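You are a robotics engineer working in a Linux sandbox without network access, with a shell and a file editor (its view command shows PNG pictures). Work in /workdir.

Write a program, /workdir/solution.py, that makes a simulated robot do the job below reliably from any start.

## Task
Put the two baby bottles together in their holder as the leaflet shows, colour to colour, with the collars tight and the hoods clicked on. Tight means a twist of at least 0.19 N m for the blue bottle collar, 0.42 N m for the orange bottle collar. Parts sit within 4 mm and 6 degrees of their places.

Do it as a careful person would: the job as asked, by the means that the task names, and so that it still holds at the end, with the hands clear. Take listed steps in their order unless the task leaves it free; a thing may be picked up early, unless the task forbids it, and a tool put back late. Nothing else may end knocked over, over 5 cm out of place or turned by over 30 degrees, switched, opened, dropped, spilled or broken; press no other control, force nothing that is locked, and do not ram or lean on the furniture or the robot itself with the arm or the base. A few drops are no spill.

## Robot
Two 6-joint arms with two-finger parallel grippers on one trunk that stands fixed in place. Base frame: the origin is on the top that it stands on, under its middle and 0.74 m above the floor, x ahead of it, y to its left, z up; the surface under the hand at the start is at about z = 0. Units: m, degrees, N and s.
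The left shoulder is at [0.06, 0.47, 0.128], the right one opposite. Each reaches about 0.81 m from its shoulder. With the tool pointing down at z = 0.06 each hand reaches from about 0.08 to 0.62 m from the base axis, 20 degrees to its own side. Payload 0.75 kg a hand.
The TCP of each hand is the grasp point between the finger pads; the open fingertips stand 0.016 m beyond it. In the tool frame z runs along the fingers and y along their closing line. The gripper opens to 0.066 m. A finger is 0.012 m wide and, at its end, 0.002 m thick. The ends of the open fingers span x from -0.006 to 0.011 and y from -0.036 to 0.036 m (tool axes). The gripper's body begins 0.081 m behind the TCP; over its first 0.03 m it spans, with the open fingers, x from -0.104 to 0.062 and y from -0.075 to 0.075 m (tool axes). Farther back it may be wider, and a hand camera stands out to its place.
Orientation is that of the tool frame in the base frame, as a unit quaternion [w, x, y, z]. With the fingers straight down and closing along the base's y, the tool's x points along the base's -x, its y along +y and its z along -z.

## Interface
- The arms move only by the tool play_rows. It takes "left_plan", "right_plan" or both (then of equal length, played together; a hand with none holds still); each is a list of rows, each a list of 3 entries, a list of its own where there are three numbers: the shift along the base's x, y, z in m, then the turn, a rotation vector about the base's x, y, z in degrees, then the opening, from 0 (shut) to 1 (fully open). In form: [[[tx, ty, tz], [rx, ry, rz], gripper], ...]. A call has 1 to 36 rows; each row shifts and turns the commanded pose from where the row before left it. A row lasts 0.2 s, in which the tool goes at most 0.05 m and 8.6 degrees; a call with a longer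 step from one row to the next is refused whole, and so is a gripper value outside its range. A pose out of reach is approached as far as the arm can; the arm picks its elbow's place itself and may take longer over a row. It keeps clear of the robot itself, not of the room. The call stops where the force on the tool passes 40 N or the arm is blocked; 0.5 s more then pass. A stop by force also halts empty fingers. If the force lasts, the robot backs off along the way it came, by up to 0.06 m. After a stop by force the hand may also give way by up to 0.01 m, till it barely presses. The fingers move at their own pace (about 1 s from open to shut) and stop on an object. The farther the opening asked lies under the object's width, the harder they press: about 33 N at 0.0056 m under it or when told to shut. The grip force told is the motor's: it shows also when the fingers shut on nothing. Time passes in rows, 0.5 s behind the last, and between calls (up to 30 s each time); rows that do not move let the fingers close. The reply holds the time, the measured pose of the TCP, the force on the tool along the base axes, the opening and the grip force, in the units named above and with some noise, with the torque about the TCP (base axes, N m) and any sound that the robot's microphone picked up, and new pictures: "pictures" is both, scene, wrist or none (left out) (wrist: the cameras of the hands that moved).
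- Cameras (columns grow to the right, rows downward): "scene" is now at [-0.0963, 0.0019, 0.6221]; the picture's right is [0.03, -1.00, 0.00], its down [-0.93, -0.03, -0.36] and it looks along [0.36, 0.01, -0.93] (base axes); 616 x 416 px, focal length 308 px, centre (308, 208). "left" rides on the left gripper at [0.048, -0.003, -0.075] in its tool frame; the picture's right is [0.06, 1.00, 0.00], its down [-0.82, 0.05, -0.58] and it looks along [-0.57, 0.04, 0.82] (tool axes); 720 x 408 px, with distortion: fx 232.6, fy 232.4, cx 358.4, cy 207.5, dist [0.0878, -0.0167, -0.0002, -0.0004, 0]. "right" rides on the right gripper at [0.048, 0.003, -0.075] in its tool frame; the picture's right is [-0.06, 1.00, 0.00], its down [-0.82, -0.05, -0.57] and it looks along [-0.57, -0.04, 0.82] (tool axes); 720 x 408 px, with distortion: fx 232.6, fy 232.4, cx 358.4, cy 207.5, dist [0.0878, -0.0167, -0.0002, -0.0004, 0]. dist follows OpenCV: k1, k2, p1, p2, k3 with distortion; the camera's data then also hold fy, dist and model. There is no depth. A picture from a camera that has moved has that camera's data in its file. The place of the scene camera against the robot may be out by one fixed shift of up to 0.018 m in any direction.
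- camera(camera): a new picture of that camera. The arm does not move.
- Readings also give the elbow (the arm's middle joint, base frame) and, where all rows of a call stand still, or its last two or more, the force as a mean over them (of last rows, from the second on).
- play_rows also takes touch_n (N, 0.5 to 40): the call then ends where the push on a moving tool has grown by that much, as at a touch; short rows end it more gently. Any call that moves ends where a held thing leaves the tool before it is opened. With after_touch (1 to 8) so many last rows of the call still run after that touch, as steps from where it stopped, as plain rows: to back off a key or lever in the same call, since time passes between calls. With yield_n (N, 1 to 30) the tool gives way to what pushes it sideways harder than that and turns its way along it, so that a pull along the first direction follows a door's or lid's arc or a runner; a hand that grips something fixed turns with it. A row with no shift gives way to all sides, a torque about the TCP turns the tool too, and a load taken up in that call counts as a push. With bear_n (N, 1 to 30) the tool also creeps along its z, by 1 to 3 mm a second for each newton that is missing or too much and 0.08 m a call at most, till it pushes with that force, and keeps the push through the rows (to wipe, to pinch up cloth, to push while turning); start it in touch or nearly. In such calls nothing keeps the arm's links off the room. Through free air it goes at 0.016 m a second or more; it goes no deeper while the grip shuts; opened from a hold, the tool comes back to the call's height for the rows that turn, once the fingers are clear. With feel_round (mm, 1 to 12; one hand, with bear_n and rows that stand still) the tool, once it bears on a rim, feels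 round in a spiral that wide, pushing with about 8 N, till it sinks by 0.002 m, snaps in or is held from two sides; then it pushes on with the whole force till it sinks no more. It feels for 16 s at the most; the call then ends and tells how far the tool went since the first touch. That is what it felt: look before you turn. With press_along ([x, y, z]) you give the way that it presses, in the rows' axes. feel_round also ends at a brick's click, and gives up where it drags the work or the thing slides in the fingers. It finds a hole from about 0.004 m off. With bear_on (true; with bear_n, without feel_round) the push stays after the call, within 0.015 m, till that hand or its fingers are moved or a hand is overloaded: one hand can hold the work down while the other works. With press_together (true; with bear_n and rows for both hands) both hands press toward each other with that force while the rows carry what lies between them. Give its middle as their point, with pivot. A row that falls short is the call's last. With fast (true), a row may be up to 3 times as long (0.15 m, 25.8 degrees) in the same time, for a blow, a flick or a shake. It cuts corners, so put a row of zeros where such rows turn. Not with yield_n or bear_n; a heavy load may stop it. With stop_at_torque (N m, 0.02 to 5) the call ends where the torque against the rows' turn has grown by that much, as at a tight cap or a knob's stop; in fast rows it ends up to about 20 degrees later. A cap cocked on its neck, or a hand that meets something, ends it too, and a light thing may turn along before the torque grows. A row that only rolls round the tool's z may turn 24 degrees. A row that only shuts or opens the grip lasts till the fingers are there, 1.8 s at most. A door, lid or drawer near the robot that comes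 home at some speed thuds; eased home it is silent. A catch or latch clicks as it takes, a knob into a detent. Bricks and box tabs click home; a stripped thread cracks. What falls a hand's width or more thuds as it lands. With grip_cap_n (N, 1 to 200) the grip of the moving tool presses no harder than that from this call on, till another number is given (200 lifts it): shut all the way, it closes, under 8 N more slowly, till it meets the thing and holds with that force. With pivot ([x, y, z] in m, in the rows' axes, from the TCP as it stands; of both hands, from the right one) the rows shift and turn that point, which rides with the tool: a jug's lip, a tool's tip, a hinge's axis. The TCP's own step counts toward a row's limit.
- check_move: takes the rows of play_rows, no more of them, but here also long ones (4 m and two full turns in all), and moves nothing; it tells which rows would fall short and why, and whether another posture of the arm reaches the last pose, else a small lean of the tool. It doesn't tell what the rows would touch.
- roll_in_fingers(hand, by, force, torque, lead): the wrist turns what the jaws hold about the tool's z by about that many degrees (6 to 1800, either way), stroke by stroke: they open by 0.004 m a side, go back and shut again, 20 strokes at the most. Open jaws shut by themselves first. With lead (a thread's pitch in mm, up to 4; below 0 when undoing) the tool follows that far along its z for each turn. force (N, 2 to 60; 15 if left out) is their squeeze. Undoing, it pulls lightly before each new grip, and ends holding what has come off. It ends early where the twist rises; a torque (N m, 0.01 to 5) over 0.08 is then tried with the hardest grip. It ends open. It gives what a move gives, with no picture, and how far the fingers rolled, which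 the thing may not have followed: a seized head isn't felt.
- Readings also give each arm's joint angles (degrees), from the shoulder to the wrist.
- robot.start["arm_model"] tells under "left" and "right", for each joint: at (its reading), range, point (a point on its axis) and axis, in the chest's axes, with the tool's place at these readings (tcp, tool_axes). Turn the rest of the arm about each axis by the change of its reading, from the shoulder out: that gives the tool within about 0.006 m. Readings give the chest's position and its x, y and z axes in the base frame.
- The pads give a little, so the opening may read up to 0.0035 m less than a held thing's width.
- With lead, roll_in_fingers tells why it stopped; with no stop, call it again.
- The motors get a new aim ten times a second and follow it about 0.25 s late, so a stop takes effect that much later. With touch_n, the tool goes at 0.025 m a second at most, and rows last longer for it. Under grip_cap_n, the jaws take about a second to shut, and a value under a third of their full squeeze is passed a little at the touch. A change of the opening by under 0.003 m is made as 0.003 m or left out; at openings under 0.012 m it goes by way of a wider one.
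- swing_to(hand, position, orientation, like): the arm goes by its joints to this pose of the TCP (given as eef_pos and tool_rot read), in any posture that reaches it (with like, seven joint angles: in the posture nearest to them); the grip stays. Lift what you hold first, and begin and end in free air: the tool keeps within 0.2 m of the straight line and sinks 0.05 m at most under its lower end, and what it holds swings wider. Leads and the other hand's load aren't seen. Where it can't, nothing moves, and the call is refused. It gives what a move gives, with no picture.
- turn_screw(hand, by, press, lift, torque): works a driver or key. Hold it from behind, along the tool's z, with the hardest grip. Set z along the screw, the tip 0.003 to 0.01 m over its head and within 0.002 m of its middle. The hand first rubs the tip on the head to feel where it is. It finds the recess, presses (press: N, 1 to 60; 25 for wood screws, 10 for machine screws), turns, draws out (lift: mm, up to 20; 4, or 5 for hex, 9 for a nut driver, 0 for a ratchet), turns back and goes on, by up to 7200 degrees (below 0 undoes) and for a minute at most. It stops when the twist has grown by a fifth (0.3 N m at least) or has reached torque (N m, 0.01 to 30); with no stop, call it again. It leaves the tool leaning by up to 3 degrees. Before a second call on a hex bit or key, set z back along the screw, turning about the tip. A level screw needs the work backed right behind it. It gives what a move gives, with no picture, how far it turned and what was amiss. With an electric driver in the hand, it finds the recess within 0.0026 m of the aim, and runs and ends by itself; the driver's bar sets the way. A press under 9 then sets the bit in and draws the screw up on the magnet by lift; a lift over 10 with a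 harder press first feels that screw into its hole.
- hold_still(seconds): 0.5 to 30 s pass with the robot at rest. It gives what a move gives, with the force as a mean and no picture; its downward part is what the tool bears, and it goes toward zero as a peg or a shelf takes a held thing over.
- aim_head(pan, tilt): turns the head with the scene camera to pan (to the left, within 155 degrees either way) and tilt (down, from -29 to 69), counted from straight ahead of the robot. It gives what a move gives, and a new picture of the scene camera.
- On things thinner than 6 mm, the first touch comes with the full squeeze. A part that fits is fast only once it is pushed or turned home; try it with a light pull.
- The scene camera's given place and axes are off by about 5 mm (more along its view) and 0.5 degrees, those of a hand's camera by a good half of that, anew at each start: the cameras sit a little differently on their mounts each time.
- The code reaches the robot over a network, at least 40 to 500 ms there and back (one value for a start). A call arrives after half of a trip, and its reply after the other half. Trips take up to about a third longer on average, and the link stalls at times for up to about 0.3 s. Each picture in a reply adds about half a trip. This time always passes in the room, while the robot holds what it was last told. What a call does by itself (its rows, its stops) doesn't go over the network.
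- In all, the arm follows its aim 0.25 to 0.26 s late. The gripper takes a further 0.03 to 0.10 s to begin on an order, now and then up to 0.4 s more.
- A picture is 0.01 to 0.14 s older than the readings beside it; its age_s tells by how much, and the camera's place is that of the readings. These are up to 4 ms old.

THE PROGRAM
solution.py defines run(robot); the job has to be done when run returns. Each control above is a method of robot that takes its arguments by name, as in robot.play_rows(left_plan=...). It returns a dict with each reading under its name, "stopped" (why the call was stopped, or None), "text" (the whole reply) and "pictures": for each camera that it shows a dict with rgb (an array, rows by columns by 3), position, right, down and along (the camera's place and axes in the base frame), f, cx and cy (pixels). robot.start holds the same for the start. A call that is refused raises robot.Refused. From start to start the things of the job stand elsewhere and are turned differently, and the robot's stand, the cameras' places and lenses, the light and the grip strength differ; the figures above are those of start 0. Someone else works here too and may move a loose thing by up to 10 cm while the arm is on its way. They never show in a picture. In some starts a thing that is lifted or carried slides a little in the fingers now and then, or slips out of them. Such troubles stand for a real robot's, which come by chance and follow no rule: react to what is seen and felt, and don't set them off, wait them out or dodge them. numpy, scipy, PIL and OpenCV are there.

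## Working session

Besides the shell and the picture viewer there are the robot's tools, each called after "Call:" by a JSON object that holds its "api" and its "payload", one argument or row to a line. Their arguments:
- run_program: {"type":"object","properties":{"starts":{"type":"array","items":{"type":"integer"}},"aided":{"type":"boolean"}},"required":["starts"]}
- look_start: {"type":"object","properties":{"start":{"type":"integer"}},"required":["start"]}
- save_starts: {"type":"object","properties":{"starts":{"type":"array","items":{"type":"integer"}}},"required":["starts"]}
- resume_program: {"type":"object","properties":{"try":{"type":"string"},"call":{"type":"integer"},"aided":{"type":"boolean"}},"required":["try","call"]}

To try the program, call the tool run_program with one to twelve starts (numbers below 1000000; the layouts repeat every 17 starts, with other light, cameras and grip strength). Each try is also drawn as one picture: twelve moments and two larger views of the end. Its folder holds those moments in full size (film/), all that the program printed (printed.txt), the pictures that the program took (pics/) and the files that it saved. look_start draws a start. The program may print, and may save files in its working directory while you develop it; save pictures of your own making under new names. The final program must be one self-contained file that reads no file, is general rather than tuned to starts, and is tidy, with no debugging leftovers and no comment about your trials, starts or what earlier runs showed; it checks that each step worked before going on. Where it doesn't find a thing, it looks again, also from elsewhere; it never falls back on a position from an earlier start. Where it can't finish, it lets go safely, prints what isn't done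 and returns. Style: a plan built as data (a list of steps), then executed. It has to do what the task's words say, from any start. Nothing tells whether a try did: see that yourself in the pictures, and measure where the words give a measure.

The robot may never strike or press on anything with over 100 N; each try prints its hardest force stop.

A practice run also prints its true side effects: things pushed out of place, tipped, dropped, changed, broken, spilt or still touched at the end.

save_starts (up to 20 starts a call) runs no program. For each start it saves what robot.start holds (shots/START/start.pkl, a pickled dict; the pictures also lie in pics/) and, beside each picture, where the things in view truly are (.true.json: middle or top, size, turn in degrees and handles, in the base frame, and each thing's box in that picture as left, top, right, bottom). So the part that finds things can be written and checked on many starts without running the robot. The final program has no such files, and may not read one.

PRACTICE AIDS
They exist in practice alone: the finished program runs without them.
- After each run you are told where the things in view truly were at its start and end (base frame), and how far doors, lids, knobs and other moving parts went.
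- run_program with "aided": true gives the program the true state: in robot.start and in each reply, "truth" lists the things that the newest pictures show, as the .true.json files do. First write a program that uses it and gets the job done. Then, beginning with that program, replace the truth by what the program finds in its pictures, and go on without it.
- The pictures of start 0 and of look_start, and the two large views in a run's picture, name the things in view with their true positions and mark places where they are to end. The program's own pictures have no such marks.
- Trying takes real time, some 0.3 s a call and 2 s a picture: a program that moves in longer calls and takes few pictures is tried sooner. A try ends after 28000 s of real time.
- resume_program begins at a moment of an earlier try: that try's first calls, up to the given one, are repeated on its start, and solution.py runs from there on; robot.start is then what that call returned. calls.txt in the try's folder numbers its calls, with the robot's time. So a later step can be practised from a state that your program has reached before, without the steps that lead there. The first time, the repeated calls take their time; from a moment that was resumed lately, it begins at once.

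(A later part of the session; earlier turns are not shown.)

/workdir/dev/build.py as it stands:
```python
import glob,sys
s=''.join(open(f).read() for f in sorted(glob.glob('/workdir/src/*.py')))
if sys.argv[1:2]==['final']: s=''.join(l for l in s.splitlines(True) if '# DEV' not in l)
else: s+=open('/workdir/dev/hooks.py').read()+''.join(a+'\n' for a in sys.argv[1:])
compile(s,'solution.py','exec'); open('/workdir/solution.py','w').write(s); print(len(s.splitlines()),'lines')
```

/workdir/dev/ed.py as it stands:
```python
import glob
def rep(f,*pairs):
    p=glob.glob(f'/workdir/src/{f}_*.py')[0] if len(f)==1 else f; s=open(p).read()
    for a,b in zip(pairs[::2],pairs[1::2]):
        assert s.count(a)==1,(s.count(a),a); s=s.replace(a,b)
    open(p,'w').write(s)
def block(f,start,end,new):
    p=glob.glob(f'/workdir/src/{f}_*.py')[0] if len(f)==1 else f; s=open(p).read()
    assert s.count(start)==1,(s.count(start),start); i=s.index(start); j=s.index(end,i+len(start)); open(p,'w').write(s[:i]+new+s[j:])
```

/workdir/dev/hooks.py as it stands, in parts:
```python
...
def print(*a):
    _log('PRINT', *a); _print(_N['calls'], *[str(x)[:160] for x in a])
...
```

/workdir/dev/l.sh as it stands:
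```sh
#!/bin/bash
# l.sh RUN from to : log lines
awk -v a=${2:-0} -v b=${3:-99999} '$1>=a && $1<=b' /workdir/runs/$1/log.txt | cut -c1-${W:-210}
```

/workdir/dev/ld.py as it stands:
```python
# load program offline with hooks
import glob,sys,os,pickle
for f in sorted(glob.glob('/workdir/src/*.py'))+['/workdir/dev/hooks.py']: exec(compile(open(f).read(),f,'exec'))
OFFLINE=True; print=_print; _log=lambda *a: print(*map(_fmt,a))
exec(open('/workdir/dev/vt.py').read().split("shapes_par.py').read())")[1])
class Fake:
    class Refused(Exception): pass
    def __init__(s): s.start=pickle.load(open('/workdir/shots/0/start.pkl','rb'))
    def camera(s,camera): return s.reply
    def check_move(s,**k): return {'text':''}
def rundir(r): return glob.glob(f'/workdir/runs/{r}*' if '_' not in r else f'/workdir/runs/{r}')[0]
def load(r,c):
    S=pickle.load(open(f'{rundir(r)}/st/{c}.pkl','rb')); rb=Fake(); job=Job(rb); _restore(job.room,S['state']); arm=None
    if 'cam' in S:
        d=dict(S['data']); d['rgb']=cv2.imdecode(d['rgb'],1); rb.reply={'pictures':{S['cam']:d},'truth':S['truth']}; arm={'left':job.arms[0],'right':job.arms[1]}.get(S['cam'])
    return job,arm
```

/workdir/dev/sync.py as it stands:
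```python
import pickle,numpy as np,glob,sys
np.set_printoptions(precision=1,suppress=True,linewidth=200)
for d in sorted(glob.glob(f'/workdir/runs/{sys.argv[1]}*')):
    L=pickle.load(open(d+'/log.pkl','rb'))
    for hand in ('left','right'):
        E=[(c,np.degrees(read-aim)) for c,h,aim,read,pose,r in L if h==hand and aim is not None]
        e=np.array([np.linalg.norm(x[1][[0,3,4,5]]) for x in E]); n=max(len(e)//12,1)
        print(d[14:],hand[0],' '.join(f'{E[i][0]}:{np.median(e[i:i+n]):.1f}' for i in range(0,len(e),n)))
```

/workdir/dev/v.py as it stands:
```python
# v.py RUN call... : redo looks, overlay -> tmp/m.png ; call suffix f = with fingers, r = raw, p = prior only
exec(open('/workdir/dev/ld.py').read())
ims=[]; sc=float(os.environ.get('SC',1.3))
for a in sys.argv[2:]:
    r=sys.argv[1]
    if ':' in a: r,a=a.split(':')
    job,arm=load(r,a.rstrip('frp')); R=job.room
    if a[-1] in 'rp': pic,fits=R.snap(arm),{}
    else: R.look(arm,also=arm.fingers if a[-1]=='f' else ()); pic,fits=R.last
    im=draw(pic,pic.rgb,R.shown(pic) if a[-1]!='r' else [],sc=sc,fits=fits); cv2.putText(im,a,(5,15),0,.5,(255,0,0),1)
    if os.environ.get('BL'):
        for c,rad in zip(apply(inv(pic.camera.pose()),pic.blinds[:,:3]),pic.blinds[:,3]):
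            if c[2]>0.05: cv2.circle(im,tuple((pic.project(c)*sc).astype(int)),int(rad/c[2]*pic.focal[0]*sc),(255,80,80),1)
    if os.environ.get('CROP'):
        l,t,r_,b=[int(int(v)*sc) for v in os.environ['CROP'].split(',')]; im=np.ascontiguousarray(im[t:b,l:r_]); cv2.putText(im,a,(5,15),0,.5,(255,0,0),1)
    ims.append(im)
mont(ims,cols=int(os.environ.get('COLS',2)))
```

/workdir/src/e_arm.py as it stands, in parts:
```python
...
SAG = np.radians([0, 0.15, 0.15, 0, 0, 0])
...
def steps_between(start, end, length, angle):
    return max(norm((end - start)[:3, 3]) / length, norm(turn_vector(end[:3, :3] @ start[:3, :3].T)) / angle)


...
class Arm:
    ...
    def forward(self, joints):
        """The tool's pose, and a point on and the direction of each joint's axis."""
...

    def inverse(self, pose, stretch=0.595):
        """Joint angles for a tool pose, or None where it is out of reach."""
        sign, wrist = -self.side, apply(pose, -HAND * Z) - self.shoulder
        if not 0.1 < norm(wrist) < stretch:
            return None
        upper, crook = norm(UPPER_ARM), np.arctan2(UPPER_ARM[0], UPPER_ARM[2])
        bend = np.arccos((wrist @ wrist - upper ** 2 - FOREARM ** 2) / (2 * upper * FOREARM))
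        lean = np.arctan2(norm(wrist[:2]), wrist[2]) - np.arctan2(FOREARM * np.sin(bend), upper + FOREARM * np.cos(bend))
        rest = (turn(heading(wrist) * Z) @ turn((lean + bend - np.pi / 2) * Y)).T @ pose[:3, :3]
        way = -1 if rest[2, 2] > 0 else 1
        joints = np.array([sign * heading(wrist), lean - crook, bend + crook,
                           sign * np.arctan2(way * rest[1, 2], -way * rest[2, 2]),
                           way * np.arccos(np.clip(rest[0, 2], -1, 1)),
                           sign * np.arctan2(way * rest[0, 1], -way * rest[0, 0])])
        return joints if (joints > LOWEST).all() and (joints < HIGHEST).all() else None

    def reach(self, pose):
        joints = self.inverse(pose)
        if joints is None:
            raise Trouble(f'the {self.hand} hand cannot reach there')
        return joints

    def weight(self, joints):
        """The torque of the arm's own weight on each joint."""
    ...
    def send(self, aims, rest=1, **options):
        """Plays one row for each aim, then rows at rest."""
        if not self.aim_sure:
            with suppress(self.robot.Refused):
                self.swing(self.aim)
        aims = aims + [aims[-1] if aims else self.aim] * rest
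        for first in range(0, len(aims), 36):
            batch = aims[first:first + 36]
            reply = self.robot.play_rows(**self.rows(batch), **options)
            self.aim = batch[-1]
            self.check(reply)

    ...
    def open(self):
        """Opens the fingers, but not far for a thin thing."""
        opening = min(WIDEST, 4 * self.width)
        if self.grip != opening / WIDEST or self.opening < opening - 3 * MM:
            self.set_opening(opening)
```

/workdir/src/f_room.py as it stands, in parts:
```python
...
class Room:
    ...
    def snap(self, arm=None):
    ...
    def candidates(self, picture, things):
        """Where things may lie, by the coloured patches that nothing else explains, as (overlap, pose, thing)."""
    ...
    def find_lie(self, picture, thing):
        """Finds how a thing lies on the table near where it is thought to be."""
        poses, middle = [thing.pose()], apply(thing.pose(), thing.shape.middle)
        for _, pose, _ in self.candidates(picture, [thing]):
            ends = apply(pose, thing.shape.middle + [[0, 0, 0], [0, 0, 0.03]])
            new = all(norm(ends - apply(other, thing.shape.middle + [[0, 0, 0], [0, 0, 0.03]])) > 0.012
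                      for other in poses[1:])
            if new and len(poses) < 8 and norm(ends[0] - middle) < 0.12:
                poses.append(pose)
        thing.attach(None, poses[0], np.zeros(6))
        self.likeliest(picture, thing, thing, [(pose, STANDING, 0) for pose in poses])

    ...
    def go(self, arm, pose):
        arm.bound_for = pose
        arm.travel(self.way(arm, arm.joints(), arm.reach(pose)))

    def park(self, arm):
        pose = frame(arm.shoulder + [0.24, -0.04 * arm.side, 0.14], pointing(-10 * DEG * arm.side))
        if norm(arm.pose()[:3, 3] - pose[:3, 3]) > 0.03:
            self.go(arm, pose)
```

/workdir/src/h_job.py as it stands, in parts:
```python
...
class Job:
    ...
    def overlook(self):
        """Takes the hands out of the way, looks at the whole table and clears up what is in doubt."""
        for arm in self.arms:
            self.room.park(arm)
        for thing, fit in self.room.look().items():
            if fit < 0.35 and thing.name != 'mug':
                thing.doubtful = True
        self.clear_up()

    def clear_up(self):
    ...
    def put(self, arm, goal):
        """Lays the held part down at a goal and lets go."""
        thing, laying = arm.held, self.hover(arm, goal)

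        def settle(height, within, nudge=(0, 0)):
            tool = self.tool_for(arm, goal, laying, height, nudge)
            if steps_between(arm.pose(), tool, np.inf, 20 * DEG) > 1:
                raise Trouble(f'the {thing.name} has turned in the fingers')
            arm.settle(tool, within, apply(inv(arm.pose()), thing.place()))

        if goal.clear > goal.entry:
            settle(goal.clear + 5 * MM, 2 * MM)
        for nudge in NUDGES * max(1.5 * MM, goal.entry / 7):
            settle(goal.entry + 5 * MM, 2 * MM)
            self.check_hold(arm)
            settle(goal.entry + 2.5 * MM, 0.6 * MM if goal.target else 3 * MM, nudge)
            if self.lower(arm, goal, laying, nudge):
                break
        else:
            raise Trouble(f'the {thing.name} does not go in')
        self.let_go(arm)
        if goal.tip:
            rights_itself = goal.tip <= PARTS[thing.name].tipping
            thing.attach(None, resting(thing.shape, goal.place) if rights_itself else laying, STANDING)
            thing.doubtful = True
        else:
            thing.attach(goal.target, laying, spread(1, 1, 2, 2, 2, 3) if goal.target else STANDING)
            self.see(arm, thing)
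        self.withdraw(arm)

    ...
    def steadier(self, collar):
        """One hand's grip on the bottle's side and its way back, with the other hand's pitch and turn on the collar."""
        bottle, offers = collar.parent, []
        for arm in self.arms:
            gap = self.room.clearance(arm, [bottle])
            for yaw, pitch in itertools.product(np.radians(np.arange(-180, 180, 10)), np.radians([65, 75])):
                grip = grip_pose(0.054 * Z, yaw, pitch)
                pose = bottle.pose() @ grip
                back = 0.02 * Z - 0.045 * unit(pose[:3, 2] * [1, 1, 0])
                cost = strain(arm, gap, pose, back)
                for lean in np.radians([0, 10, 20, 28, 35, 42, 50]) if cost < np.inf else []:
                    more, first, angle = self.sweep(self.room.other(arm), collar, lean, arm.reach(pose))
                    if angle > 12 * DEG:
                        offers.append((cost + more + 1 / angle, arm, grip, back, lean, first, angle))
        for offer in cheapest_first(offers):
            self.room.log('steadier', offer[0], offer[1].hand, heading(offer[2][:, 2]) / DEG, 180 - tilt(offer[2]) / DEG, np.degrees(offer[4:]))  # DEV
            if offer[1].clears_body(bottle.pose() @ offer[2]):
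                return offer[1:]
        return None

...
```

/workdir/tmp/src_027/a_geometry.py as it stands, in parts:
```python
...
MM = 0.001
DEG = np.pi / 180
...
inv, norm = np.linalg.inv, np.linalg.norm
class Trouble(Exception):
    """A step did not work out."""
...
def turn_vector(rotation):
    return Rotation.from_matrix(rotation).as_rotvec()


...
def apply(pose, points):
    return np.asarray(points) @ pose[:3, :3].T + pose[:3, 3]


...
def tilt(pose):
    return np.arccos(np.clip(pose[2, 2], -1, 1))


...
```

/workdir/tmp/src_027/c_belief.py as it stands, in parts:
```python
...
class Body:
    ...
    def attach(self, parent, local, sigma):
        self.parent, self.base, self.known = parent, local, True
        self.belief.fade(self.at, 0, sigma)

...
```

```bash
cd /workdir; export OMP_NUM_THREADS=1 OPENBLAS_NUM_THREADS=1; cat > tmp/t.py <<'EOF'
exec(open('dev/ld.py').read())
job,_=load('028_start1',471)
def show(run,hand,a,b,st=1):
    arm=job.arms[hand=='right']; print(run)
    for c,h,aim,read,pose,r in [x for x in pickle.load(open(f'runs/{run}/log.pkl','rb')) if x[1]==hand and a<=x[0]<=b][::st]:
        A,R=arm.forward(aim+SAG*arm.weight(aim))[0],arm.forward(read)[0]
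        print(c,np.degrees(aim).round(),'d',np.degrees(read-aim).round(1),'pos',((R-A)[:3,3]/MM).round(1),'rot tool',np.degrees(turn_vector(A[:3,:3].T@R[:3,:3])).round(1))
show('028_start1','right',252,268)
show('028_start2','right',420,480,2)
show('027_start12','right',280,350,4)
EOF
python3 tmp/t.py | cut -c1-150
```

```text
028_start1
252 [ 64. -22. 145.   3.  68.   8.] d [-0.5  0.1  0.  -0.1  0.4 -0.5] pos [1.9 0.4 2.2] rot tool [-0.  -0.1 -0.2]
253 [ 64. -15. 150.   4.  56.   8.] d [-0.5  0.   0.  -0.   0.6 -0.6] pos [1.6 0.4 2.2] rot tool [-0.1 -0.  -0.2]
255 [ 63. -14. 151.   4.  54.   8.] d [-0.3  0.   0.1 -0.2  0.4 -0.1] pos [1.5 0.2 1.7] rot tool [ 0.1 -0.1  0.1]
256 [ 63. -15. 151.   4.  54.   8.] d [-0.4  0.2  0.2 -0.   0.4 -0.3] pos [ 1.  -0.1  1.1] rot tool [-0.1  0.1  0. ]
257 [ 63. -15. 151.   4.  54.   8.] d [-0.2  0.2  0.2 -0.3  0.4 -0. ] pos [ 1.3 -0.2  1.2] rot tool [0.2 0.  0.1]
258 [ 64. -22. 147.   3.  65.   9.] d [-0.3  0.1  0.3  0.   0.3 -0.2] pos [ 0.6 -0.6  0.9] rot tool [-0.1  0.1  0.1]
259 [143. -76. 164. -48.  90.  89.] d [-9.9 -0.3 -0.4  3.  -6.8 -7.6] pos [-1.4 -0.6 -0.7] rot tool [-0.4  2.1  0.1]
260 [143. -76. 164. -48.  90.  89.] d [-9.5 -0.2 -0.4  3.  -6.4 -7.4] pos [-1.5 -0.9 -0.7] rot tool [-0.3  2.2 -0.1]
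261 [143. -76. 164. -48.  90.  89.] d [-9.4 -0.3 -0.4  3.  -6.3 -7.4] pos [-1.4 -1.  -0.7] rot tool [-0.3  2.2 -0.1]
262 [143. -76. 164. -48.  90.  89.] d [-9.4 -0.4 -0.4  3.  -6.3 -7.5] pos [-1.3 -1.1 -0.8] rot tool [-0.3  2.2 -0.1]
263 [143. -76. 164. -48.  90.  89.] d [-11.1  -0.4  -0.3   3.1  -7.6  -8.1] pos [-0.8 -0.3 -0.6] rot tool [-0.4  2.1  0.5]
264 [132. -74. 153. -44.  87.  75.] d [-12.8  -0.1  -0.3   5.7  -7.3  -9.9] pos [ 0.2 -1.3 -1.6] rot tool [-0.2  2.3  0.3]
265 [  8. -22. 104.   2.  98.   2.] d [-0.4  1.5 -0.3  0.1  1.7  0.1] pos [-0.4 -1.2 -0.2] rot tool [-0.1  2.   0.5]
268 [ 65. -37. 147.   2.  70.   9.] d [-0.9  1.9 -0.5  0.6  1.1 -0.8] pos [0.7 0.8 0.6] rot tool [-0.3  1.9  0.3]
028_start2
420 [ 39. -34. 119.   5.  94. -16.] d [ 0.6 -0.3  0.7 -0.4 -0.7  0.5] pos [0.5 0.8 0.8] rot tool [ 0.7 -0.8 -0.1]
426 [75. 14. 80.  5. 85.  1.] d [ 0.5  0.4  1.  -0.7 -0.8  0.5] pos [-0.8  0.7  1.5] rot tool [ 0.7 -0.9 -0.1]
431 [ 83. -30. 117.   5.  93. -12.] d [ 0.2 -0.4  1.  -0.4 -0.7 -0. ] pos [ 0.6 -0.1 -0.3] rot tool [ 0.5 -0.8 -0.2]
437 [75. 14. 80.  5. 85.  1.] d [ 0.3  0.2  1.3 -0.6 -1.2  0.3] pos [0.3 0.5 1.8] rot tool [ 0.6 -1.2 -0. ]
443 [ 58.  -9.  98.   5.  90. -72.] d [-0.4  0.3  0.8  0.5 -0.5 -0.4] pos [0.5 0.1 0.6] rot tool [ 0.4 -0.6 -0. ]
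448 [76. 14. 80.  5. 85.  1.] d [ 0.3  0.3  1.1 -0.6 -1.2  0.2] pos [0.5 1.3 1.1] rot tool [ 0.6 -1.2 -0.1]
454 [70. -8. 98.  5. 90. 40.] d [ 0.7  0.5  0.6 -1.1 -0.3  0.4] pos [-0.2  0.3 -0.1] rot tool [ 0.7 -0.9 -0.3]
459 [76. 14. 80.  5. 85.  1.] d [ 0.4  0.1  1.5 -0.7 -1.4  0.4] pos [-0.4  0.5  0.7] rot tool [ 0.7 -1.2 -0.1]
465 [  39.  -18.  108.    5.   90. -136.] d [-0.7  0.3  0.5  1.  -0.  -0.5] pos [0.2 0.4 0.9] rot tool [ 0.9 -0.6  0.3]
470 [  7. -22. 102.   5.  99.  -2.] d [ 0.5  0.1  1.4 -0.4 -1.   0. ] pos [ 0.2  1.1 -3.7] rot tool [ 0.4 -0.3 -0.4]
474 [76. 14. 80.  5. 85.  1.] d [ 0.4  0.2  1.2 -0.7 -1.2  0.3] pos [-0.8  0.9  1.3] rot tool [ 0.6 -1.2 -0.2]
480 [73. 15. 68.  5. 96.  3.] d [ 0.4 -0.1  1.8 -0.7 -1.4  0.2] pos [-1.  -0.4  1.2] rot tool [ 0.7 -1.2 -0.2]
027_start12
288 [  66.   27.   57.   -2.   97. -103.] d [-0.2  0.6  0.1 -0.   0.2 -0. ] pos [ 1.8 -0.7  5.8] rot tool [0.6 0.1 0.2]
295 [  66.   26.   69.   -2.   86. -103.] d [ 0.   1.   0.  -0.2  0.4 -0. ] pos [0.8 0.4 3.4] rot tool [ 0.2  0.3 -0. ]
299 [ 65.  26.  69.  -2.  85. 109.] d [-0.2  1.2  0.   0.2  0.4 -0.5] pos [0.8 0.3 1. ] rot tool [ 0.1  0.2 -0.3]
305 [65. 28. 71. -2. 85. 86.] d [-0.2 -0.2 -1.2  0.4  0.7 -1.1] pos [ 2.1  4.7 19.6] rot tool [-2.4  0.2 -0.8]
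311 [  66.   26.   70.   -2.   85. -103.] d [ 0.2  0.6  0.4 -0.4  0.4 -0. ] pos [-0.3 -0.9  4.3] rot tool [ 0.1  0.5 -0.2]
315 [ 65.  26.  70.  -2.  85. 109.] d [-0.1  1.1  0.3  0.3  0.1 -0.3] pos [0.1 0.6 0.9] rot tool [-0.   0.3 -0.2]
321 [ 10. -21. 103.  -2.  99.   3.] d [ 0.1  1.1 -0.6  0.   0.6  0. ] pos [2.8 0.9 2.4] rot tool [-0.   0.3 -0. ]
329 [66. 26. 70. -2. 84. 40.] d [-0.3  1.6 -0.2  0.4  0.6 -0.5] pos [ 1.7  0.4 -0.2] rot tool [-0.1  0.5 -0.1]
335 [ 66.  26.  59.  -2.  95. -34.] d [-0.   1.5 -0.5 -0.1  1.  -0.3] pos [0.8 0.  1.9] rot tool [-0.1  0.3 -0.2]
343 [ 66.  26.  70.  -2.  84. -10.] d [-0.1  1.8 -0.4 -0.   0.6 -0.2] pos [ 1.5  1.1 -1.7] rot tool [-0.1  0.5 -0.1]
347 [66. 25. 68. -2. 86. 17.] d [-0.2  1.7 -0.3  0.1  0.7 -0.3] pos [ 1.3  0.3 -0.5] rot tool [ 0.1  0.5 -0.1]
```

```bash
cd /workdir; export OMP_NUM_THREADS=1 OPENBLAS_NUM_THREADS=1; cat > tmp/e.py <<'EOF'
exec(open('dev/ed.py').read())
rep('e','''    def inverse(self, pose, stretch=0.595):
        """Joint angles for a tool pose, or None where it is out of reach."""''','''    def inverse(self, pose, stretch=0.595, way=0):
        """Joint angles for a tool pose, with the wrist bent that way or else the easier way; None if out of reach."""''',
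"        way = -1 if rest[2, 2] > 0 else 1\n","        way = way or (-1 if rest[2, 2] > 0 else 1)\n",
"""    def reach(self, pose):
        joints = self.inverse(pose)
""","""    def reach(self, pose, any_posture=False):
        joints = self.inverse(pose, way=0 if any_posture else np.sign(self.read[4]))
""",
'''        """Plays one row for each aim, then rows at rest."""''','''        """Plays rows through the aims, then rows at rest."""''',
"""        aims = aims + [aims[-1] if aims else self.aim] * rest
        for first in range(0, len(aims), 36):
            batch = aims[first:first + 36]
""","""        stops = [self.aim]
        for aim in aims:
            count = int(steps_between(self.forward(stops[-1])[0], self.forward(aim)[0], 0.045, 8.2 * DEG)) + 1
            stops.extend(np.linspace(stops[-1], aim, 2 * count)[1:])
        stops += stops[-1:] * rest
        for first in range(1, len(stops), 36):
            batch = stops[first:first + 36]
""")
rep('f',"arm.joints(), arm.reach(pose)))","arm.joints(), arm.reach(pose, any_posture=True)))",
"""            self.go(arm, pose)
""","""            self.go(arm, pose)
            arm.aim_sure = False  # the small errors of relative rows add up
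""")
rep('h',"collar, lean, arm.reach(pose))","collar, lean, arm.inverse(pose))")
EOF
python3 tmp/e.py; W=190 dev/l.sh 028_start2 66 125 | grep -v -E "guess|settle|0.268"; echo; W=190 dev/l.sh 028_start16 98 175 | grep -v -E "guess|settle|0.268"
```

```text
68 STEP 2 fit orange bottle pics 21 t 163.7 cpu 9.725
70 look scene n=11  
71 go right [0.151, -0.191, 0.117] allowed 0 corners 2  ends 0.1669 0.05957
73 look right n=7 ocoll 0.67 
73 examined orange bottle 0.9844 [np.float64(90.0)]
74 offer orange bottle 2.662 right pitch 64 goal [0.12, -0.2] 0
75 go right [0.161, -0.167, 0.094] allowed 0 corners 2  ends 0.1676 0.03305
77 look right n=8 oteat 1.00 [0.9, -0.3, -0.5] t0.0/0; obott 0.97 [0.7, -0.0, -0.0] t89.9/90 
80 look right n=8 oteat 0.83 [0.8, -0.2, -0.5] t0.0/0; obott 0.97 [0.8, -0.1, -0.0] t89.9/90 
82 closed orange bottle 0.0525
84 go right [0.118, -0.192, 0.113] allowed 0 corners 4  ends 0.03233 0.02913
86 look right n=3 obott 0.99 [-0.5, -0.3, 0.7] t0.2/0 
89 look right n=5 obott 0.99 [-0.7, -0.3, 1.0] t0.5/0 
90 lower -2 left 0.9238 off [-0.684, -0.17] 13.7
93 look right n=5 obott 0.93 [-0.3, -0.5, -0.5] t0.0/0; oteat 0.94 [0.6, -0.7, -0.5] t0.0/0 
94    !! ["right hand out of reach, approached as far as the arm can: row 4 (row 4: the arm would meet the robot's body; short by 0.005 m and 0.0 degrees)"]
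94 PRINT Trying to fit the orange bottle: the right hand fell short
97 STEP 2 fit orange bottle pics 28 t 238.2 cpu 17.11
99 look scene n=11  
99 offer orange bottle 0.001906 right pitch 0 goal None 0
100 go right [0.121, -0.198, 0.152] allowed 0 corners 2  ends 0.1662 0.02479
102 look right n=7  
105 look right n=6 obott 0.96 [-0.3, -0.7, -0.5] t0.0/0 
110 closed orange bottle 0.0527
112 go right [0.164, -0.047, 0.134] allowed 0 corners 2  ends 0.05913 0.01153
114 look right n=6 obott 0.98 [-0.2, -0.2, -0.5] t0.2/0 
115 go right [0.168, -0.009, 0.134] allowed 0 corners 4  ends 0.009596 0.01157
117 look right n=7 obott 0.98 [0.8, -0.3, -0.7] t0.2/0 
119 look right n=7 obott 0.96 [0.4, 0.0, -0.5] t0.1/0 

100 STEP 3 fit handle ring pics 28 t 196.3 cpu 10.86
102 look scene n=11 mug 0.64 
103 go right [0.261, -0.205, 0.113] allowed 0 corners 2  ends 0.1688 0.06144
105 look right n=2 hring 0.99 [-4.4, -4.1, 0.3] t68.9/69 yaw-0.4; oteat 1.00 [-5.6, -4.0, -0.5] t0.1/0 
105 examined handle ring 0.9903 [np.float64(68.9)]
106 offer handle ring 27.71 right pitch 72 goal [0.0, -0.16] 69
108 go right [0.243, -0.14, 0.084] allowed 0 corners 2  ends 0.168 0.02609
110 look right n=2 hring 0.97 [-4.3, -4.1, 0.4] t69.0/69 yaw-0.5 
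113 look right n=2 hring 0.94 [-4.3, -4.2, 0.4] t68.9/69 yaw-0.5 
116 closed handle ring 0.0059
119 go right [-0.049, -0.181, 0.057] allowed 0 corners 4  ends 0.03829 0.05
122 look right n=1 hring 0.90 [-3.6, 3.3, -0.2] t68.7/69 yaw-0.7 
125 look right n=1 hring 0.89 [-3.4, 3.2, 0.9] t69.2/69 yaw-1.1 
127 lower -2 left 0.5075 off [-0.45, 0.452] 14.7
134 look scene n=11 mug 0.64 
135 go right [0.017, -0.215, 0.113] allowed 0 corners 2  ends 0.1679 0.06594
137 look right n=4 hring 1.00 [-3.6, 1.1, 0.3] t68.9/69 yaw-0.9 
137 examined handle ring 1 [np.float64(68.9)]
138 offer handle ring 4.501 right pitch 64 goal [0.1, -0.14] 0
140 go right [0.047, -0.138, 0.084] allowed 0 corners 2  ends 0.1674 0.02464
142 look right n=3 hring 0.86 [-3.6, 1.1, 0.3] t68.8/69 yaw-0.9 
145 look right n=2 hring 0.78 [-3.7, 1.1, 0.3] t68.8/69 yaw-0.8 
147 closed handle ring 0.0062
149 go right [0.047, -0.146, 0.061] allowed 0 corners 4  ends 0.05741 0.03422
151 PRINT Trying to fit the handle ring: it found no way there; nothing moved
154 go right [0.132, -0.183, 0.061] allowed 0 corners 4  ends 0.0749 0.03841
157 look right n=2 hring 0.43 [-5.0, 0.0, -0.7] t0.6/3 yaw-0.1; bcoll 0.71 [-8.6, -1.3, -0.5] t0.0/0 
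160 look right n=2 hring 0.64 [-4.1, 0.1, -0.1] t1.8/3 yaw0.3; bcoll 0.90 [-8.4, -1.4, -0.5] t0.1/0 
162 lower -2 left 0.3966 off [-0.106, 0.549] 10.1
165 look right n=2 hring 0.78 [-4.9, -0.3, -0.0] t0.0/0 yaw-0.4; bcoll 0.87 [-8.6, -1.6, -0.5] t0.1/0 
167 STEP 3 fit handle ring pics 41 t 345.1 cpu 23.07
170 look scene n=11 mug 0.67 
170 offer handle ring 0.6544 right pitch 10 goal None 0
171 go right [0.103, -0.143, 0.116] allowed 0 corners 2  ends 0.168 0.05014
173 look right n=4 hring 1.00 [-4.4, -1.1, 0.0] t0.0/0 yaw-0.6 
```

```bash
cd /workdir; sed -i 's/aim, 2 \* count)\[1:\]/aim, count + 1)[1:]/' src/e_arm.py; W=175 dev/l.sh 028_start16 368 425 | grep -v -E "0.268"
```

```text
368 STEP 8 fit orange collar pics 82 t 774.1 cpu 44.57
370 look scene n=11  
371 go left [0.083, 0.061, 0.099] allowed 0 corners 2  ends 0.1671 0.03484
373     guess orange collar 8 0.26 t0.0
373     guess orange collar 8 0.16 t90.0
373     guess orange collar 8 0.24 t90.0
373     guess orange collar 8 0.12 t90.0
373     guess orange collar 8 0.12 t90.0
373     guess orange collar 8 0.04 t90.0
373     guess orange collar 8 0.13 t90.0
373     guess orange collar 8 0.03 t90.0
373     guess orange collar 0.3 0.24 t0.0
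373     guess orange collar 3 0.35 t1.9
373     guess orange collar 9 0.48 t0.8
373 look left n=3 ocoll 0.82; hold 0.66 
373 examined orange collar 0.8246 [np.float64(1.3)]
374 offer orange collar 1.019 right pitch 10 goal None 0
375 go right [0.088, 0.028, 0.085] allowed 0 corners 4  ends 0.1678 0.02861
378 look right n=3 ocoll 0.86; hring 0.74 
379   settle 1 calls [0.087, 0.028, 0.077] miss [1.5, 1.3, 0.3]
381 look right n=1 ocoll 0.79 
382   settle 1 calls [0.084, 0.024, 0.026] miss [0.1, -0.1, -0.7]
383 closed orange collar 0.0488
385 go right [0.185, 0.027, 0.188] allowed 0 corners 4  ends 0.008453 0.01483
387     guess orange collar 0.3 0.53 t0.2 /179 [-2.3, -1.1, 6.9]
387     guess orange collar 4 0.53 t0.2 /179 [-2.2, -1.2, 6.6]
387     guess orange collar 8 0.53 t0.6 /179 [-2.2, -1.2, 6.6]
387 look right n=7 ocoll 0.82 [-2.3, -1.1, 6.9] t0.2/179; oteat 0.33 [-2.2, -2.5, -0.7] t0.7/0; hring 0.87 [-2.4, -2.3, -0.9] t0.6/0 yaw-0.7; bteat 1.00 [-1.1, -2.4, -0.3] t0.
388 go right [0.214, 0.008, 0.188] allowed 0 corners 4  ends 0.0156 0.01751
391     guess orange collar 0.3 0.52 t1.1 /179 [-2.5, -2.1, 6.1]
391     guess orange collar 4 0.52 t1.1 /179 [-2.6, -2.1, 6.0]
391     guess orange collar 8 0.53 t1.0 /179 [-2.6, -2.1, 6.0]
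391 look right n=8 ocoll 0.80 [-2.6, -2.0, 6.1] t1.1/179; oteat 0.79 [-2.8, -1.9, -0.3] t0.4/0; hring 0.91 [-2.6, -2.0, -0.6] t0.4/0 yaw-0.6; bteat 0.83 [-1.2, -2.2, -0.2] t0.
392   settle 1 calls [0.213, 0.008, 0.182] miss [-0.7, -0.2, -0.1]
393   settle 1 calls [0.213, 0.008, 0.15] miss [0.0, 0.6, 1.2]
394     guess orange collar 0.3 0.39 t0.3 /179 [-2.0, -1.5, 6.3]
394     guess orange collar 4 0.39 t0.3 /179 [-2.0, -1.5, 6.1]
394     guess orange collar 8 0.39 t0.1 /179 [-2.0, -1.4, 6.2]
394 look right n=8 ocoll 0.69 [-2.0, -1.4, 6.2] t0.3/179; oteat 0.53 [-3.0, -1.6, 0.0] t0.4/0; hring 0.90 [-2.6, -1.9, -0.3] t0.3/0 yaw-0.6; bteat 1.00 [-1.4, -2.2, -0.2] t0.2
395   settle 1 calls [0.213, 0.008, 0.148] miss [0.1, 0.2, 1.1]
396 lower 2.75 left 11.27 off [0.419, 0.293] 18.4
398     guess orange collar 0.3 0.39 t0.3 /179 [-2.6, -1.5, 7.0]
398     guess orange collar 4 0.40 t0.3 /179 [-2.6, -1.5, 6.9]
398     guess orange collar 8 0.40 t0.3 /179 [-2.6, -1.5, 7.0]
398 look right n=8 ocoll 0.68 [-2.6, -1.5, 7.0] t0.3/179; oteat 0.55 [-3.0, -1.4, 0.1] t0.5/0; hring 0.91 [-2.5, -1.8, -0.1] t0.3/0 yaw-0.6; bteat 0.92 [-1.4, -3.1, -0.2] t0.2
398   settle 0 calls [0.213, 0.008, 0.15] miss [-0.2, 0.4, -0.4]
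399     guess orange collar 0.3 0.39 t0.3 /179 [-2.6, -1.4, 6.0]
399     guess orange collar 4 0.40 t0.3 /179 [-2.6, -1.4, 6.0]
399     guess orange collar 8 0.40 t0.4 /179 [-2.6, -1.4, 6.0]
399 look right n=8 ocoll 0.69 [-2.6, -1.5, 6.1] t0.3/179; oteat 0.57 [-3.1, -1.7, 0.1] t0.5/0; hring 0.92 [-2.6, -2.1, -0.1] t0.3/0 yaw-0.5; bteat 0.92 [-1.4, -3.4, -0.2] t0.2
403   settle 4 calls [0.213, 0.008, 0.148] miss [0.1, 0.0, 1.2]
404 lower 2.75 left 11.13 off [0.01, 0.445] 18.8
406     guess orange collar 0.3 0.39 t0.2 /179 [-3.1, -1.6, 7.1]
406     guess orange collar 4 0.39 t0.3 /179 [-3.1, -1.6, 7.1]
406     guess orange collar 8 0.39 t0.5 /179 [-3.1, -1.6, 7.1]
406 look right n=8 ocoll 0.69 [-3.1, -1.6, 7.1] t0.2/179; oteat 0.55 [-3.0, -1.5, 1.1] t0.5/0; hring 0.94 [-2.6, -1.9, 0.9] t0.3/0 yaw-0.6; bteat 0.92 [-1.4, -3.3, -0.2] t0.2/
406   settle 0 calls [0.213, 0.008, 0.15] miss [-0.7, 0.3, -1.4]
407     guess orange collar 0.3 0.39 t0.3 /179 [-3.1, -1.6, 6.1]
407     guess orange collar 4 0.39 t0.4 /179 [-3.1, -1.6, 6.1]
407     guess orange collar 8 0.39 t0.5 /179 [-3.1, -1.6, 6.2]
407 look right n=8 ocoll 0.69 [-3.1, -1.6, 6.1] t0.3/179; oteat 0.56 [-3.1, -1.6, 0.1] t0.5/0; hring 0.94 [-2.6, -2.0, 1.0] t0.3/0 yaw-0.6; bteat 0.92 [-1.4, -3.4, -0.2] t0.2/
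412   settle 5 calls [0.214, 0.008, 0.148] miss [-0.5, -0.2, 0.8]
413 lower 2.75 left 11.13 off [1.5, 0.2] 19.9
415     guess orange collar 0.3 0.38 t0.3 /179 [-3.4, -2.2, 6.6]
415     guess orange collar 4 0.38 t0.3 /179 [-3.4, -2.2, 6.5]
415     guess orange collar 8 0.39 t0.2 /179 [-3.4, -2.2, 6.5]
415 look right n=8 ocoll 0.69 [-3.3, -2.1, 6.6] t0.3/179; oteat 0.59 [-3.0, -1.5, 0.1] t0.5/0; hring 0.94 [-3.5, -2.0, -0.0] t0.2/0 yaw-1.5; bteat 0.93 [-1.4, -3.3, -0.2] t0.1
415   settle 0 calls [0.213, 0.008, 0.15] miss [1.0, 0.9, 0.0]
416     guess orange collar 0.3 0.38 t0.4 /179 [-3.4, -2.1, 6.5]
416     guess orange collar 4 0.38 t0.4 /179 [-3.4, -2.0, 6.5]
416     guess orange collar 8 0.38 t0.4 /179 [-3.4, -2.0, 6.5]
416 look right n=8 ocoll 0.69 [-3.4, -2.1, 6.6] t0.4/179; oteat 0.59 [-3.1, -1.7, 0.1] t0.4/0; hring 0.95 [-3.6, -2.1, -0.0] t0.2/0 yaw-1.5; bteat 0.93 [-1.5, -3.5, -0.2] t0.1
423   settle 7 calls [0.212, 0.008, 0.148] miss [2.0, 0.0, 1.1]
424 lower 2.75 left 11.02 off [1.2, 0.8] 20.4
```

```bash
cd /workdir; export OMP_NUM_THREADS=1 OPENBLAS_NUM_THREADS=1; W=150 dev/l.sh 028_start16 466 560 | grep -E "PRINT|offer|examined|confirm|scene|collar 8 .* t(90|180|0.0)"; SC=1 COLS=2 python3 dev/v.py 028_start16 373p 373f 381f 370f 2>&1 | tail -1 | cut -c1-100
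```

```text
466 PRINT Trying to fit the orange collar: the orange collar does not go in
485 look scene n=11 mug 0.68 
489     guess orange collar 8 0.11 t0.0 /180 [-1.2, -0.6, -0.5]
489     guess orange collar 8 0.66 t180.0 /180 [-4.0, -0.7, -0.6]
489     guess orange collar 8 0.18 t90.0 /180 [-2.1, 2.9, 16.1]
489     guess orange collar 8 0.10 t90.0 /180 [-1.7, 7.2, 16.1]
489     guess orange collar 8 0.20 t90.0 /180 [-0.1, 2.8, 16.1]
489     guess orange collar 8 0.12 t0.0 /180 [-1.1, -1.7, -0.5]
489     guess orange collar 8 0.16 t90.0 /180 [-2.1, 6.4, 16.1]
489     guess orange collar 8 0.04 t90.0 /180 [-14.0, 6.5, 16.1]
489 examined orange collar 0.8942 [np.float64(179.8)]
491 offer orange collar 39.13 right pitch 144 goal [0.16, -0.12] 90
516 look scene n=11  
519     guess orange collar 8 0.69 t90.0 /90 [-4.5, -1.3, 0.1]
519     guess orange collar 8 0.69 t90.0 /90 [-4.5, -1.3, 0.1]
519     guess orange collar 8 0.40 t90.0 /90 [-5.4, -4.4, 0.1]
519     guess orange collar 8 0.32 t90.0 /90 [-5.4, -3.5, 0.1]
519     guess orange collar 8 0.39 t90.0 /90 [-3.1, -1.3, 0.1]
519     guess orange collar 8 0.14 t90.0 /90 [-4.9, -4.1, 0.1]
519     guess orange collar 8 0.18 t90.0 /90 [-6.9, -1.9, 0.1]
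519     guess orange collar 8 0.11 t90.0 /90 [-2.5, -2.1, 0.1]
519 examined orange collar 0.7579 [np.float64(89.8)]
520 offer orange collar 3.439 left pitch 72 goal [0.04, 0.12] 56
543 look scene n=11  
546     guess orange collar 8 0.70 t0.0 /0 [-1.7, -0.1, -0.5]
546     guess orange collar 8 0.70 t0.0 /0 [-1.7, -0.1, -0.5]
546     guess orange collar 8 0.15 t90.0 /0 [-1.6, 9.3, 16.1]
546     guess orange collar 8 0.11 t90.0 /0 [-1.2, 5.9, 16.1]
546     guess orange collar 8 0.12 t90.0 /0 [-12.4, 9.3, 16.1]
546     guess orange collar 8 0.27 t180.0 /0 [-1.6, 2.3, -0.6]
546     guess orange collar 8 0.12 t90.0 /0 [-11.6, 8.5, 16.1]
546     guess orange collar 8 0.14 t90.0 /0 [-2.8, 10.9, 16.1]
546 examined orange collar 0.9252 [np.float64(0.1)]
547 offer orange collar 0.09731 left pitch 10 goal None 0
AttributeError: 'NoneType' object has no attribute 'fingers'
```

View /workdir/tmp/m.png

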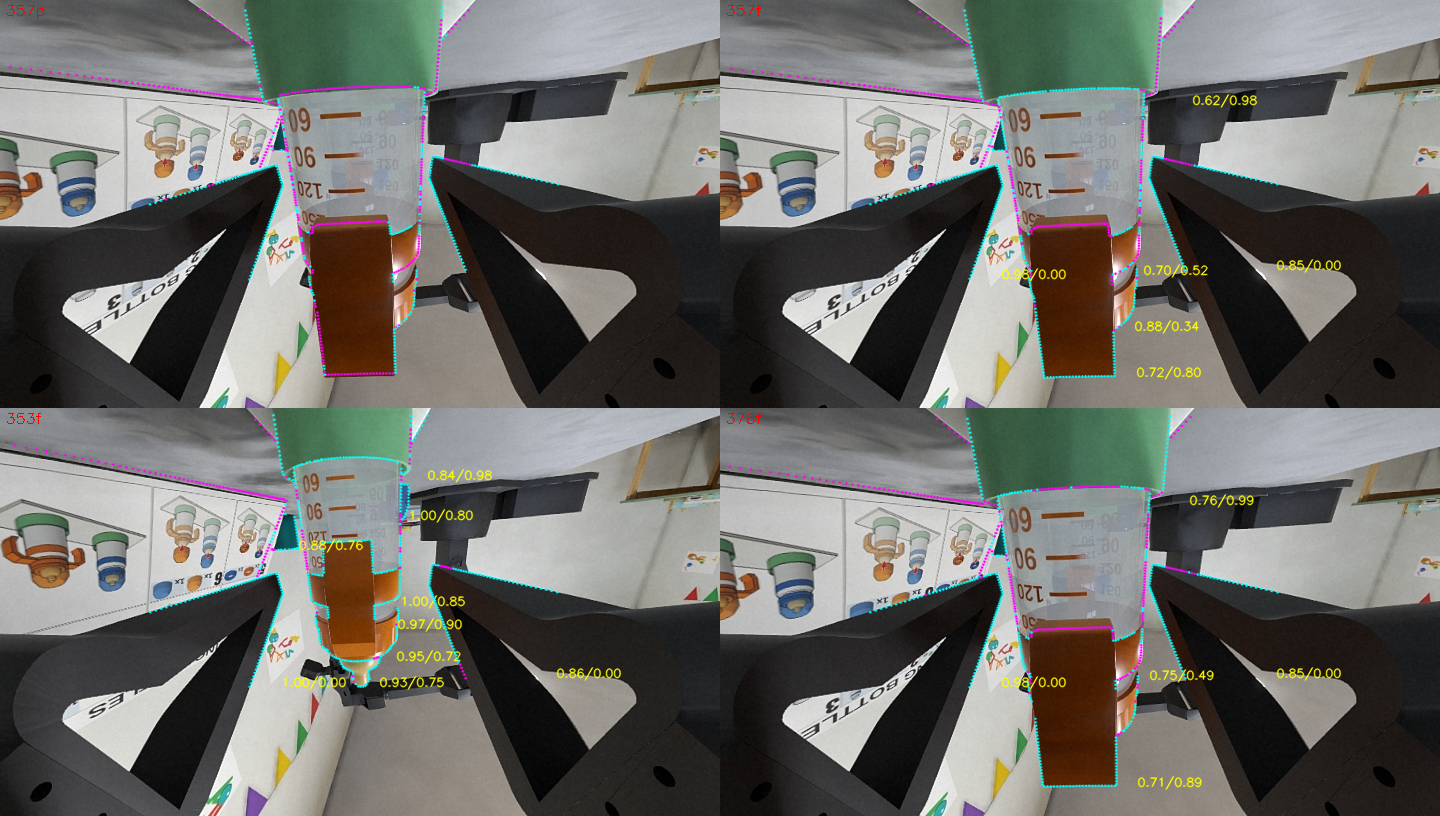

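```bash
cd /workdir; export OMP_NUM_THREADS=1 OPENBLAS_NUM_THREADS=1; cat > tmp/e.py <<'EOF'
exec(open('dev/ed.py').read())
block('f',"        poses, middle = [thing.pose()], apply","        thing.attach(None, poses[0]","""        poses, marks = [thing.pose()], thing.shape.middle + [[0, 0, 0], [0, 0, 0.03]]
        for _, pose, _ in self.candidates(picture, [thing]):
            alike = [other for other in poses[1:] if abs(tilt(other) - tilt(pose)) < DEG]
            new = all(norm(apply(pose, marks) - apply(other, marks)) > 0.012 for other in alike)
            if new and len(alike) < 4 and norm(apply(pose - poses[0], marks[0])) < 0.12:
                poses.append(pose)
""")
rep('h',"""        else:
            raise Trouble(f'the {thing.name} does not go in')""","""        else:
            thing.doubtful = True
            raise Trouble(f'the {thing.name} does not go in')""")
EOF
python3 tmp/e.py; cat > tmp/t.py <<'EOF'
exec(open('dev/ld.py').read())
job,arm=load('028_start16',373); t=job.things['orange collar']; job.room.find_lie(job.room.snap(arm),t)
EOF
python3 tmp/t.py; rm tmp/m.png; SC=1 COLS=2 python3 dev/v.py 028_start16 373r 028_start2:153r 2>&1 | tail -1 | cut -c1-100;  W=150 dev/l.sh 028_start2 148 165 | grep -v guess
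```

```text
    guess orange collar 8 0.26 t0.0
    guess orange collar 8 0.16 t90.0
    guess orange collar 8 0.24 t90.0
    guess orange collar 8 0.12 t90.0
    guess orange collar 8 0.12 t90.0
    guess orange collar 8 0.50 t180.0
    guess orange collar 8 0.25 t0.0
FileNotFoundError: [Errno 2] No such file or directory: '/workdir/runs/028_start2/st/153.pkl'
148 PRINT Trying to fit the handle ring: dev drop
150 STEP 3 fit handle ring pics 38 t 359.1 cpu 21.58
150 go right [0.3, -0.43, 0.268] allowed 0 corners 2  ends 0.05977 0.1672
152 look scene n=10 obott 0.00 UNKNOWN hring
153 go right [0.158, -0.051, 0.174] allowed 0 corners 2  ends 0.1666 0.0498
155 look right n=5  UNKNOWN hring
155 examined orange bottle 1 [np.float64(0.1)]
155 go right [0.3, -0.43, 0.268] allowed 0 corners 2  ends 0.04877 0.1672
156 go left [0.2, 0.35, 0.228] allowed 0 corners 2  ends 0.1672 0.2247
158 look left n=4  UNKNOWN hring
158 go right [0.2, -0.35, 0.228] allowed 0 corners 2  ends 0.1675 0.2247
160 look right n=3  UNKNOWN hring
160 go left [0.3, 0.43, 0.268] allowed 0 corners 2  ends 0.2248 0.1672
161 go right [0.3, -0.43, 0.268] allowed 0 corners 2  ends 0.2247 0.1672
163 look scene n=10 obott 0.00 UNKNOWN hring
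164 go right [0.157, -0.05, 0.174] allowed 0 corners 2  ends 0.1655 0.0498
```

```bash
cd /workdir; export OMP_NUM_THREADS=1 OPENBLAS_NUM_THREADS=1; SC=1 COLS=2 python3 dev/v.py 028_start2 155r 155p 2>&1 | tail -1 | cut -c1-100; ls -la tmp/m.png; W=150 dev/l.sh 028_start2 155 155
```

```text
-rw-r--r-- 1 agent agent 838852 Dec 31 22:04 tmp/m.png
155     guess orange bottle 0.3 0.01 t0.1 /13 [9.6, 4.1, -3.5]
155     guess orange bottle 3 0.01 t0.1 /13 [9.6, 4.1, -3.5]
155     guess orange bottle 9 0.01 t0.1 /13 [9.6, 4.1, -3.5]
155 look right n=5  UNKNOWN hring
155 examined orange bottle 1 [np.float64(0.1)]
155 go right [0.3, -0.43, 0.268] allowed 0 corners 2  ends 0.04877 0.1672
```

View /workdir/tmp/m.png

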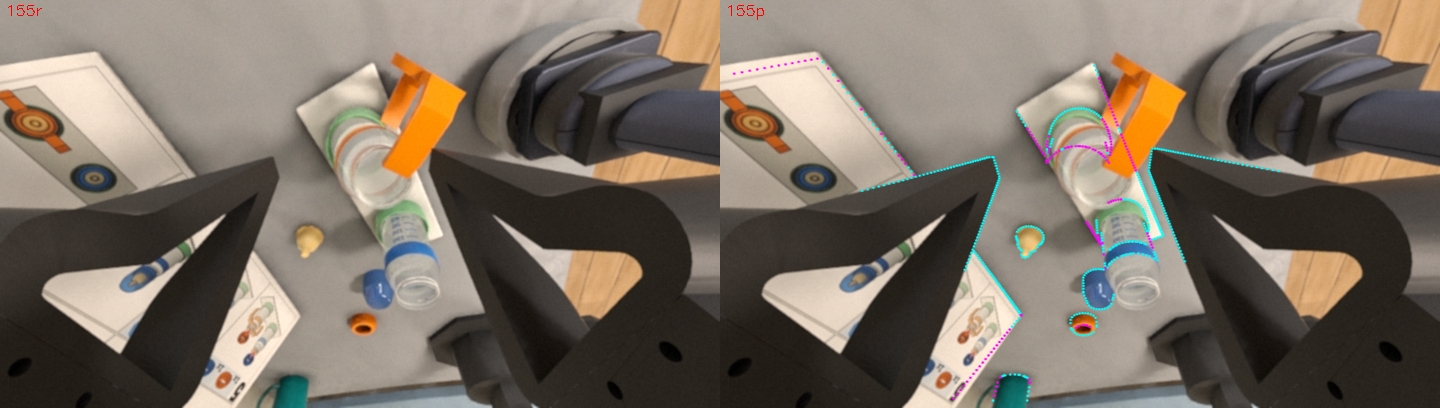

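```bash
cd /workdir; sed -i 's/^IN_VIEW = .*/IN_VIEW = np.array([-65, 0, 85]) * MM/' src/g_parts.py; python3 dev/build.py "TRIES=dict.fromkeys(TRIES,4)"
```

```text
2004 lines
```

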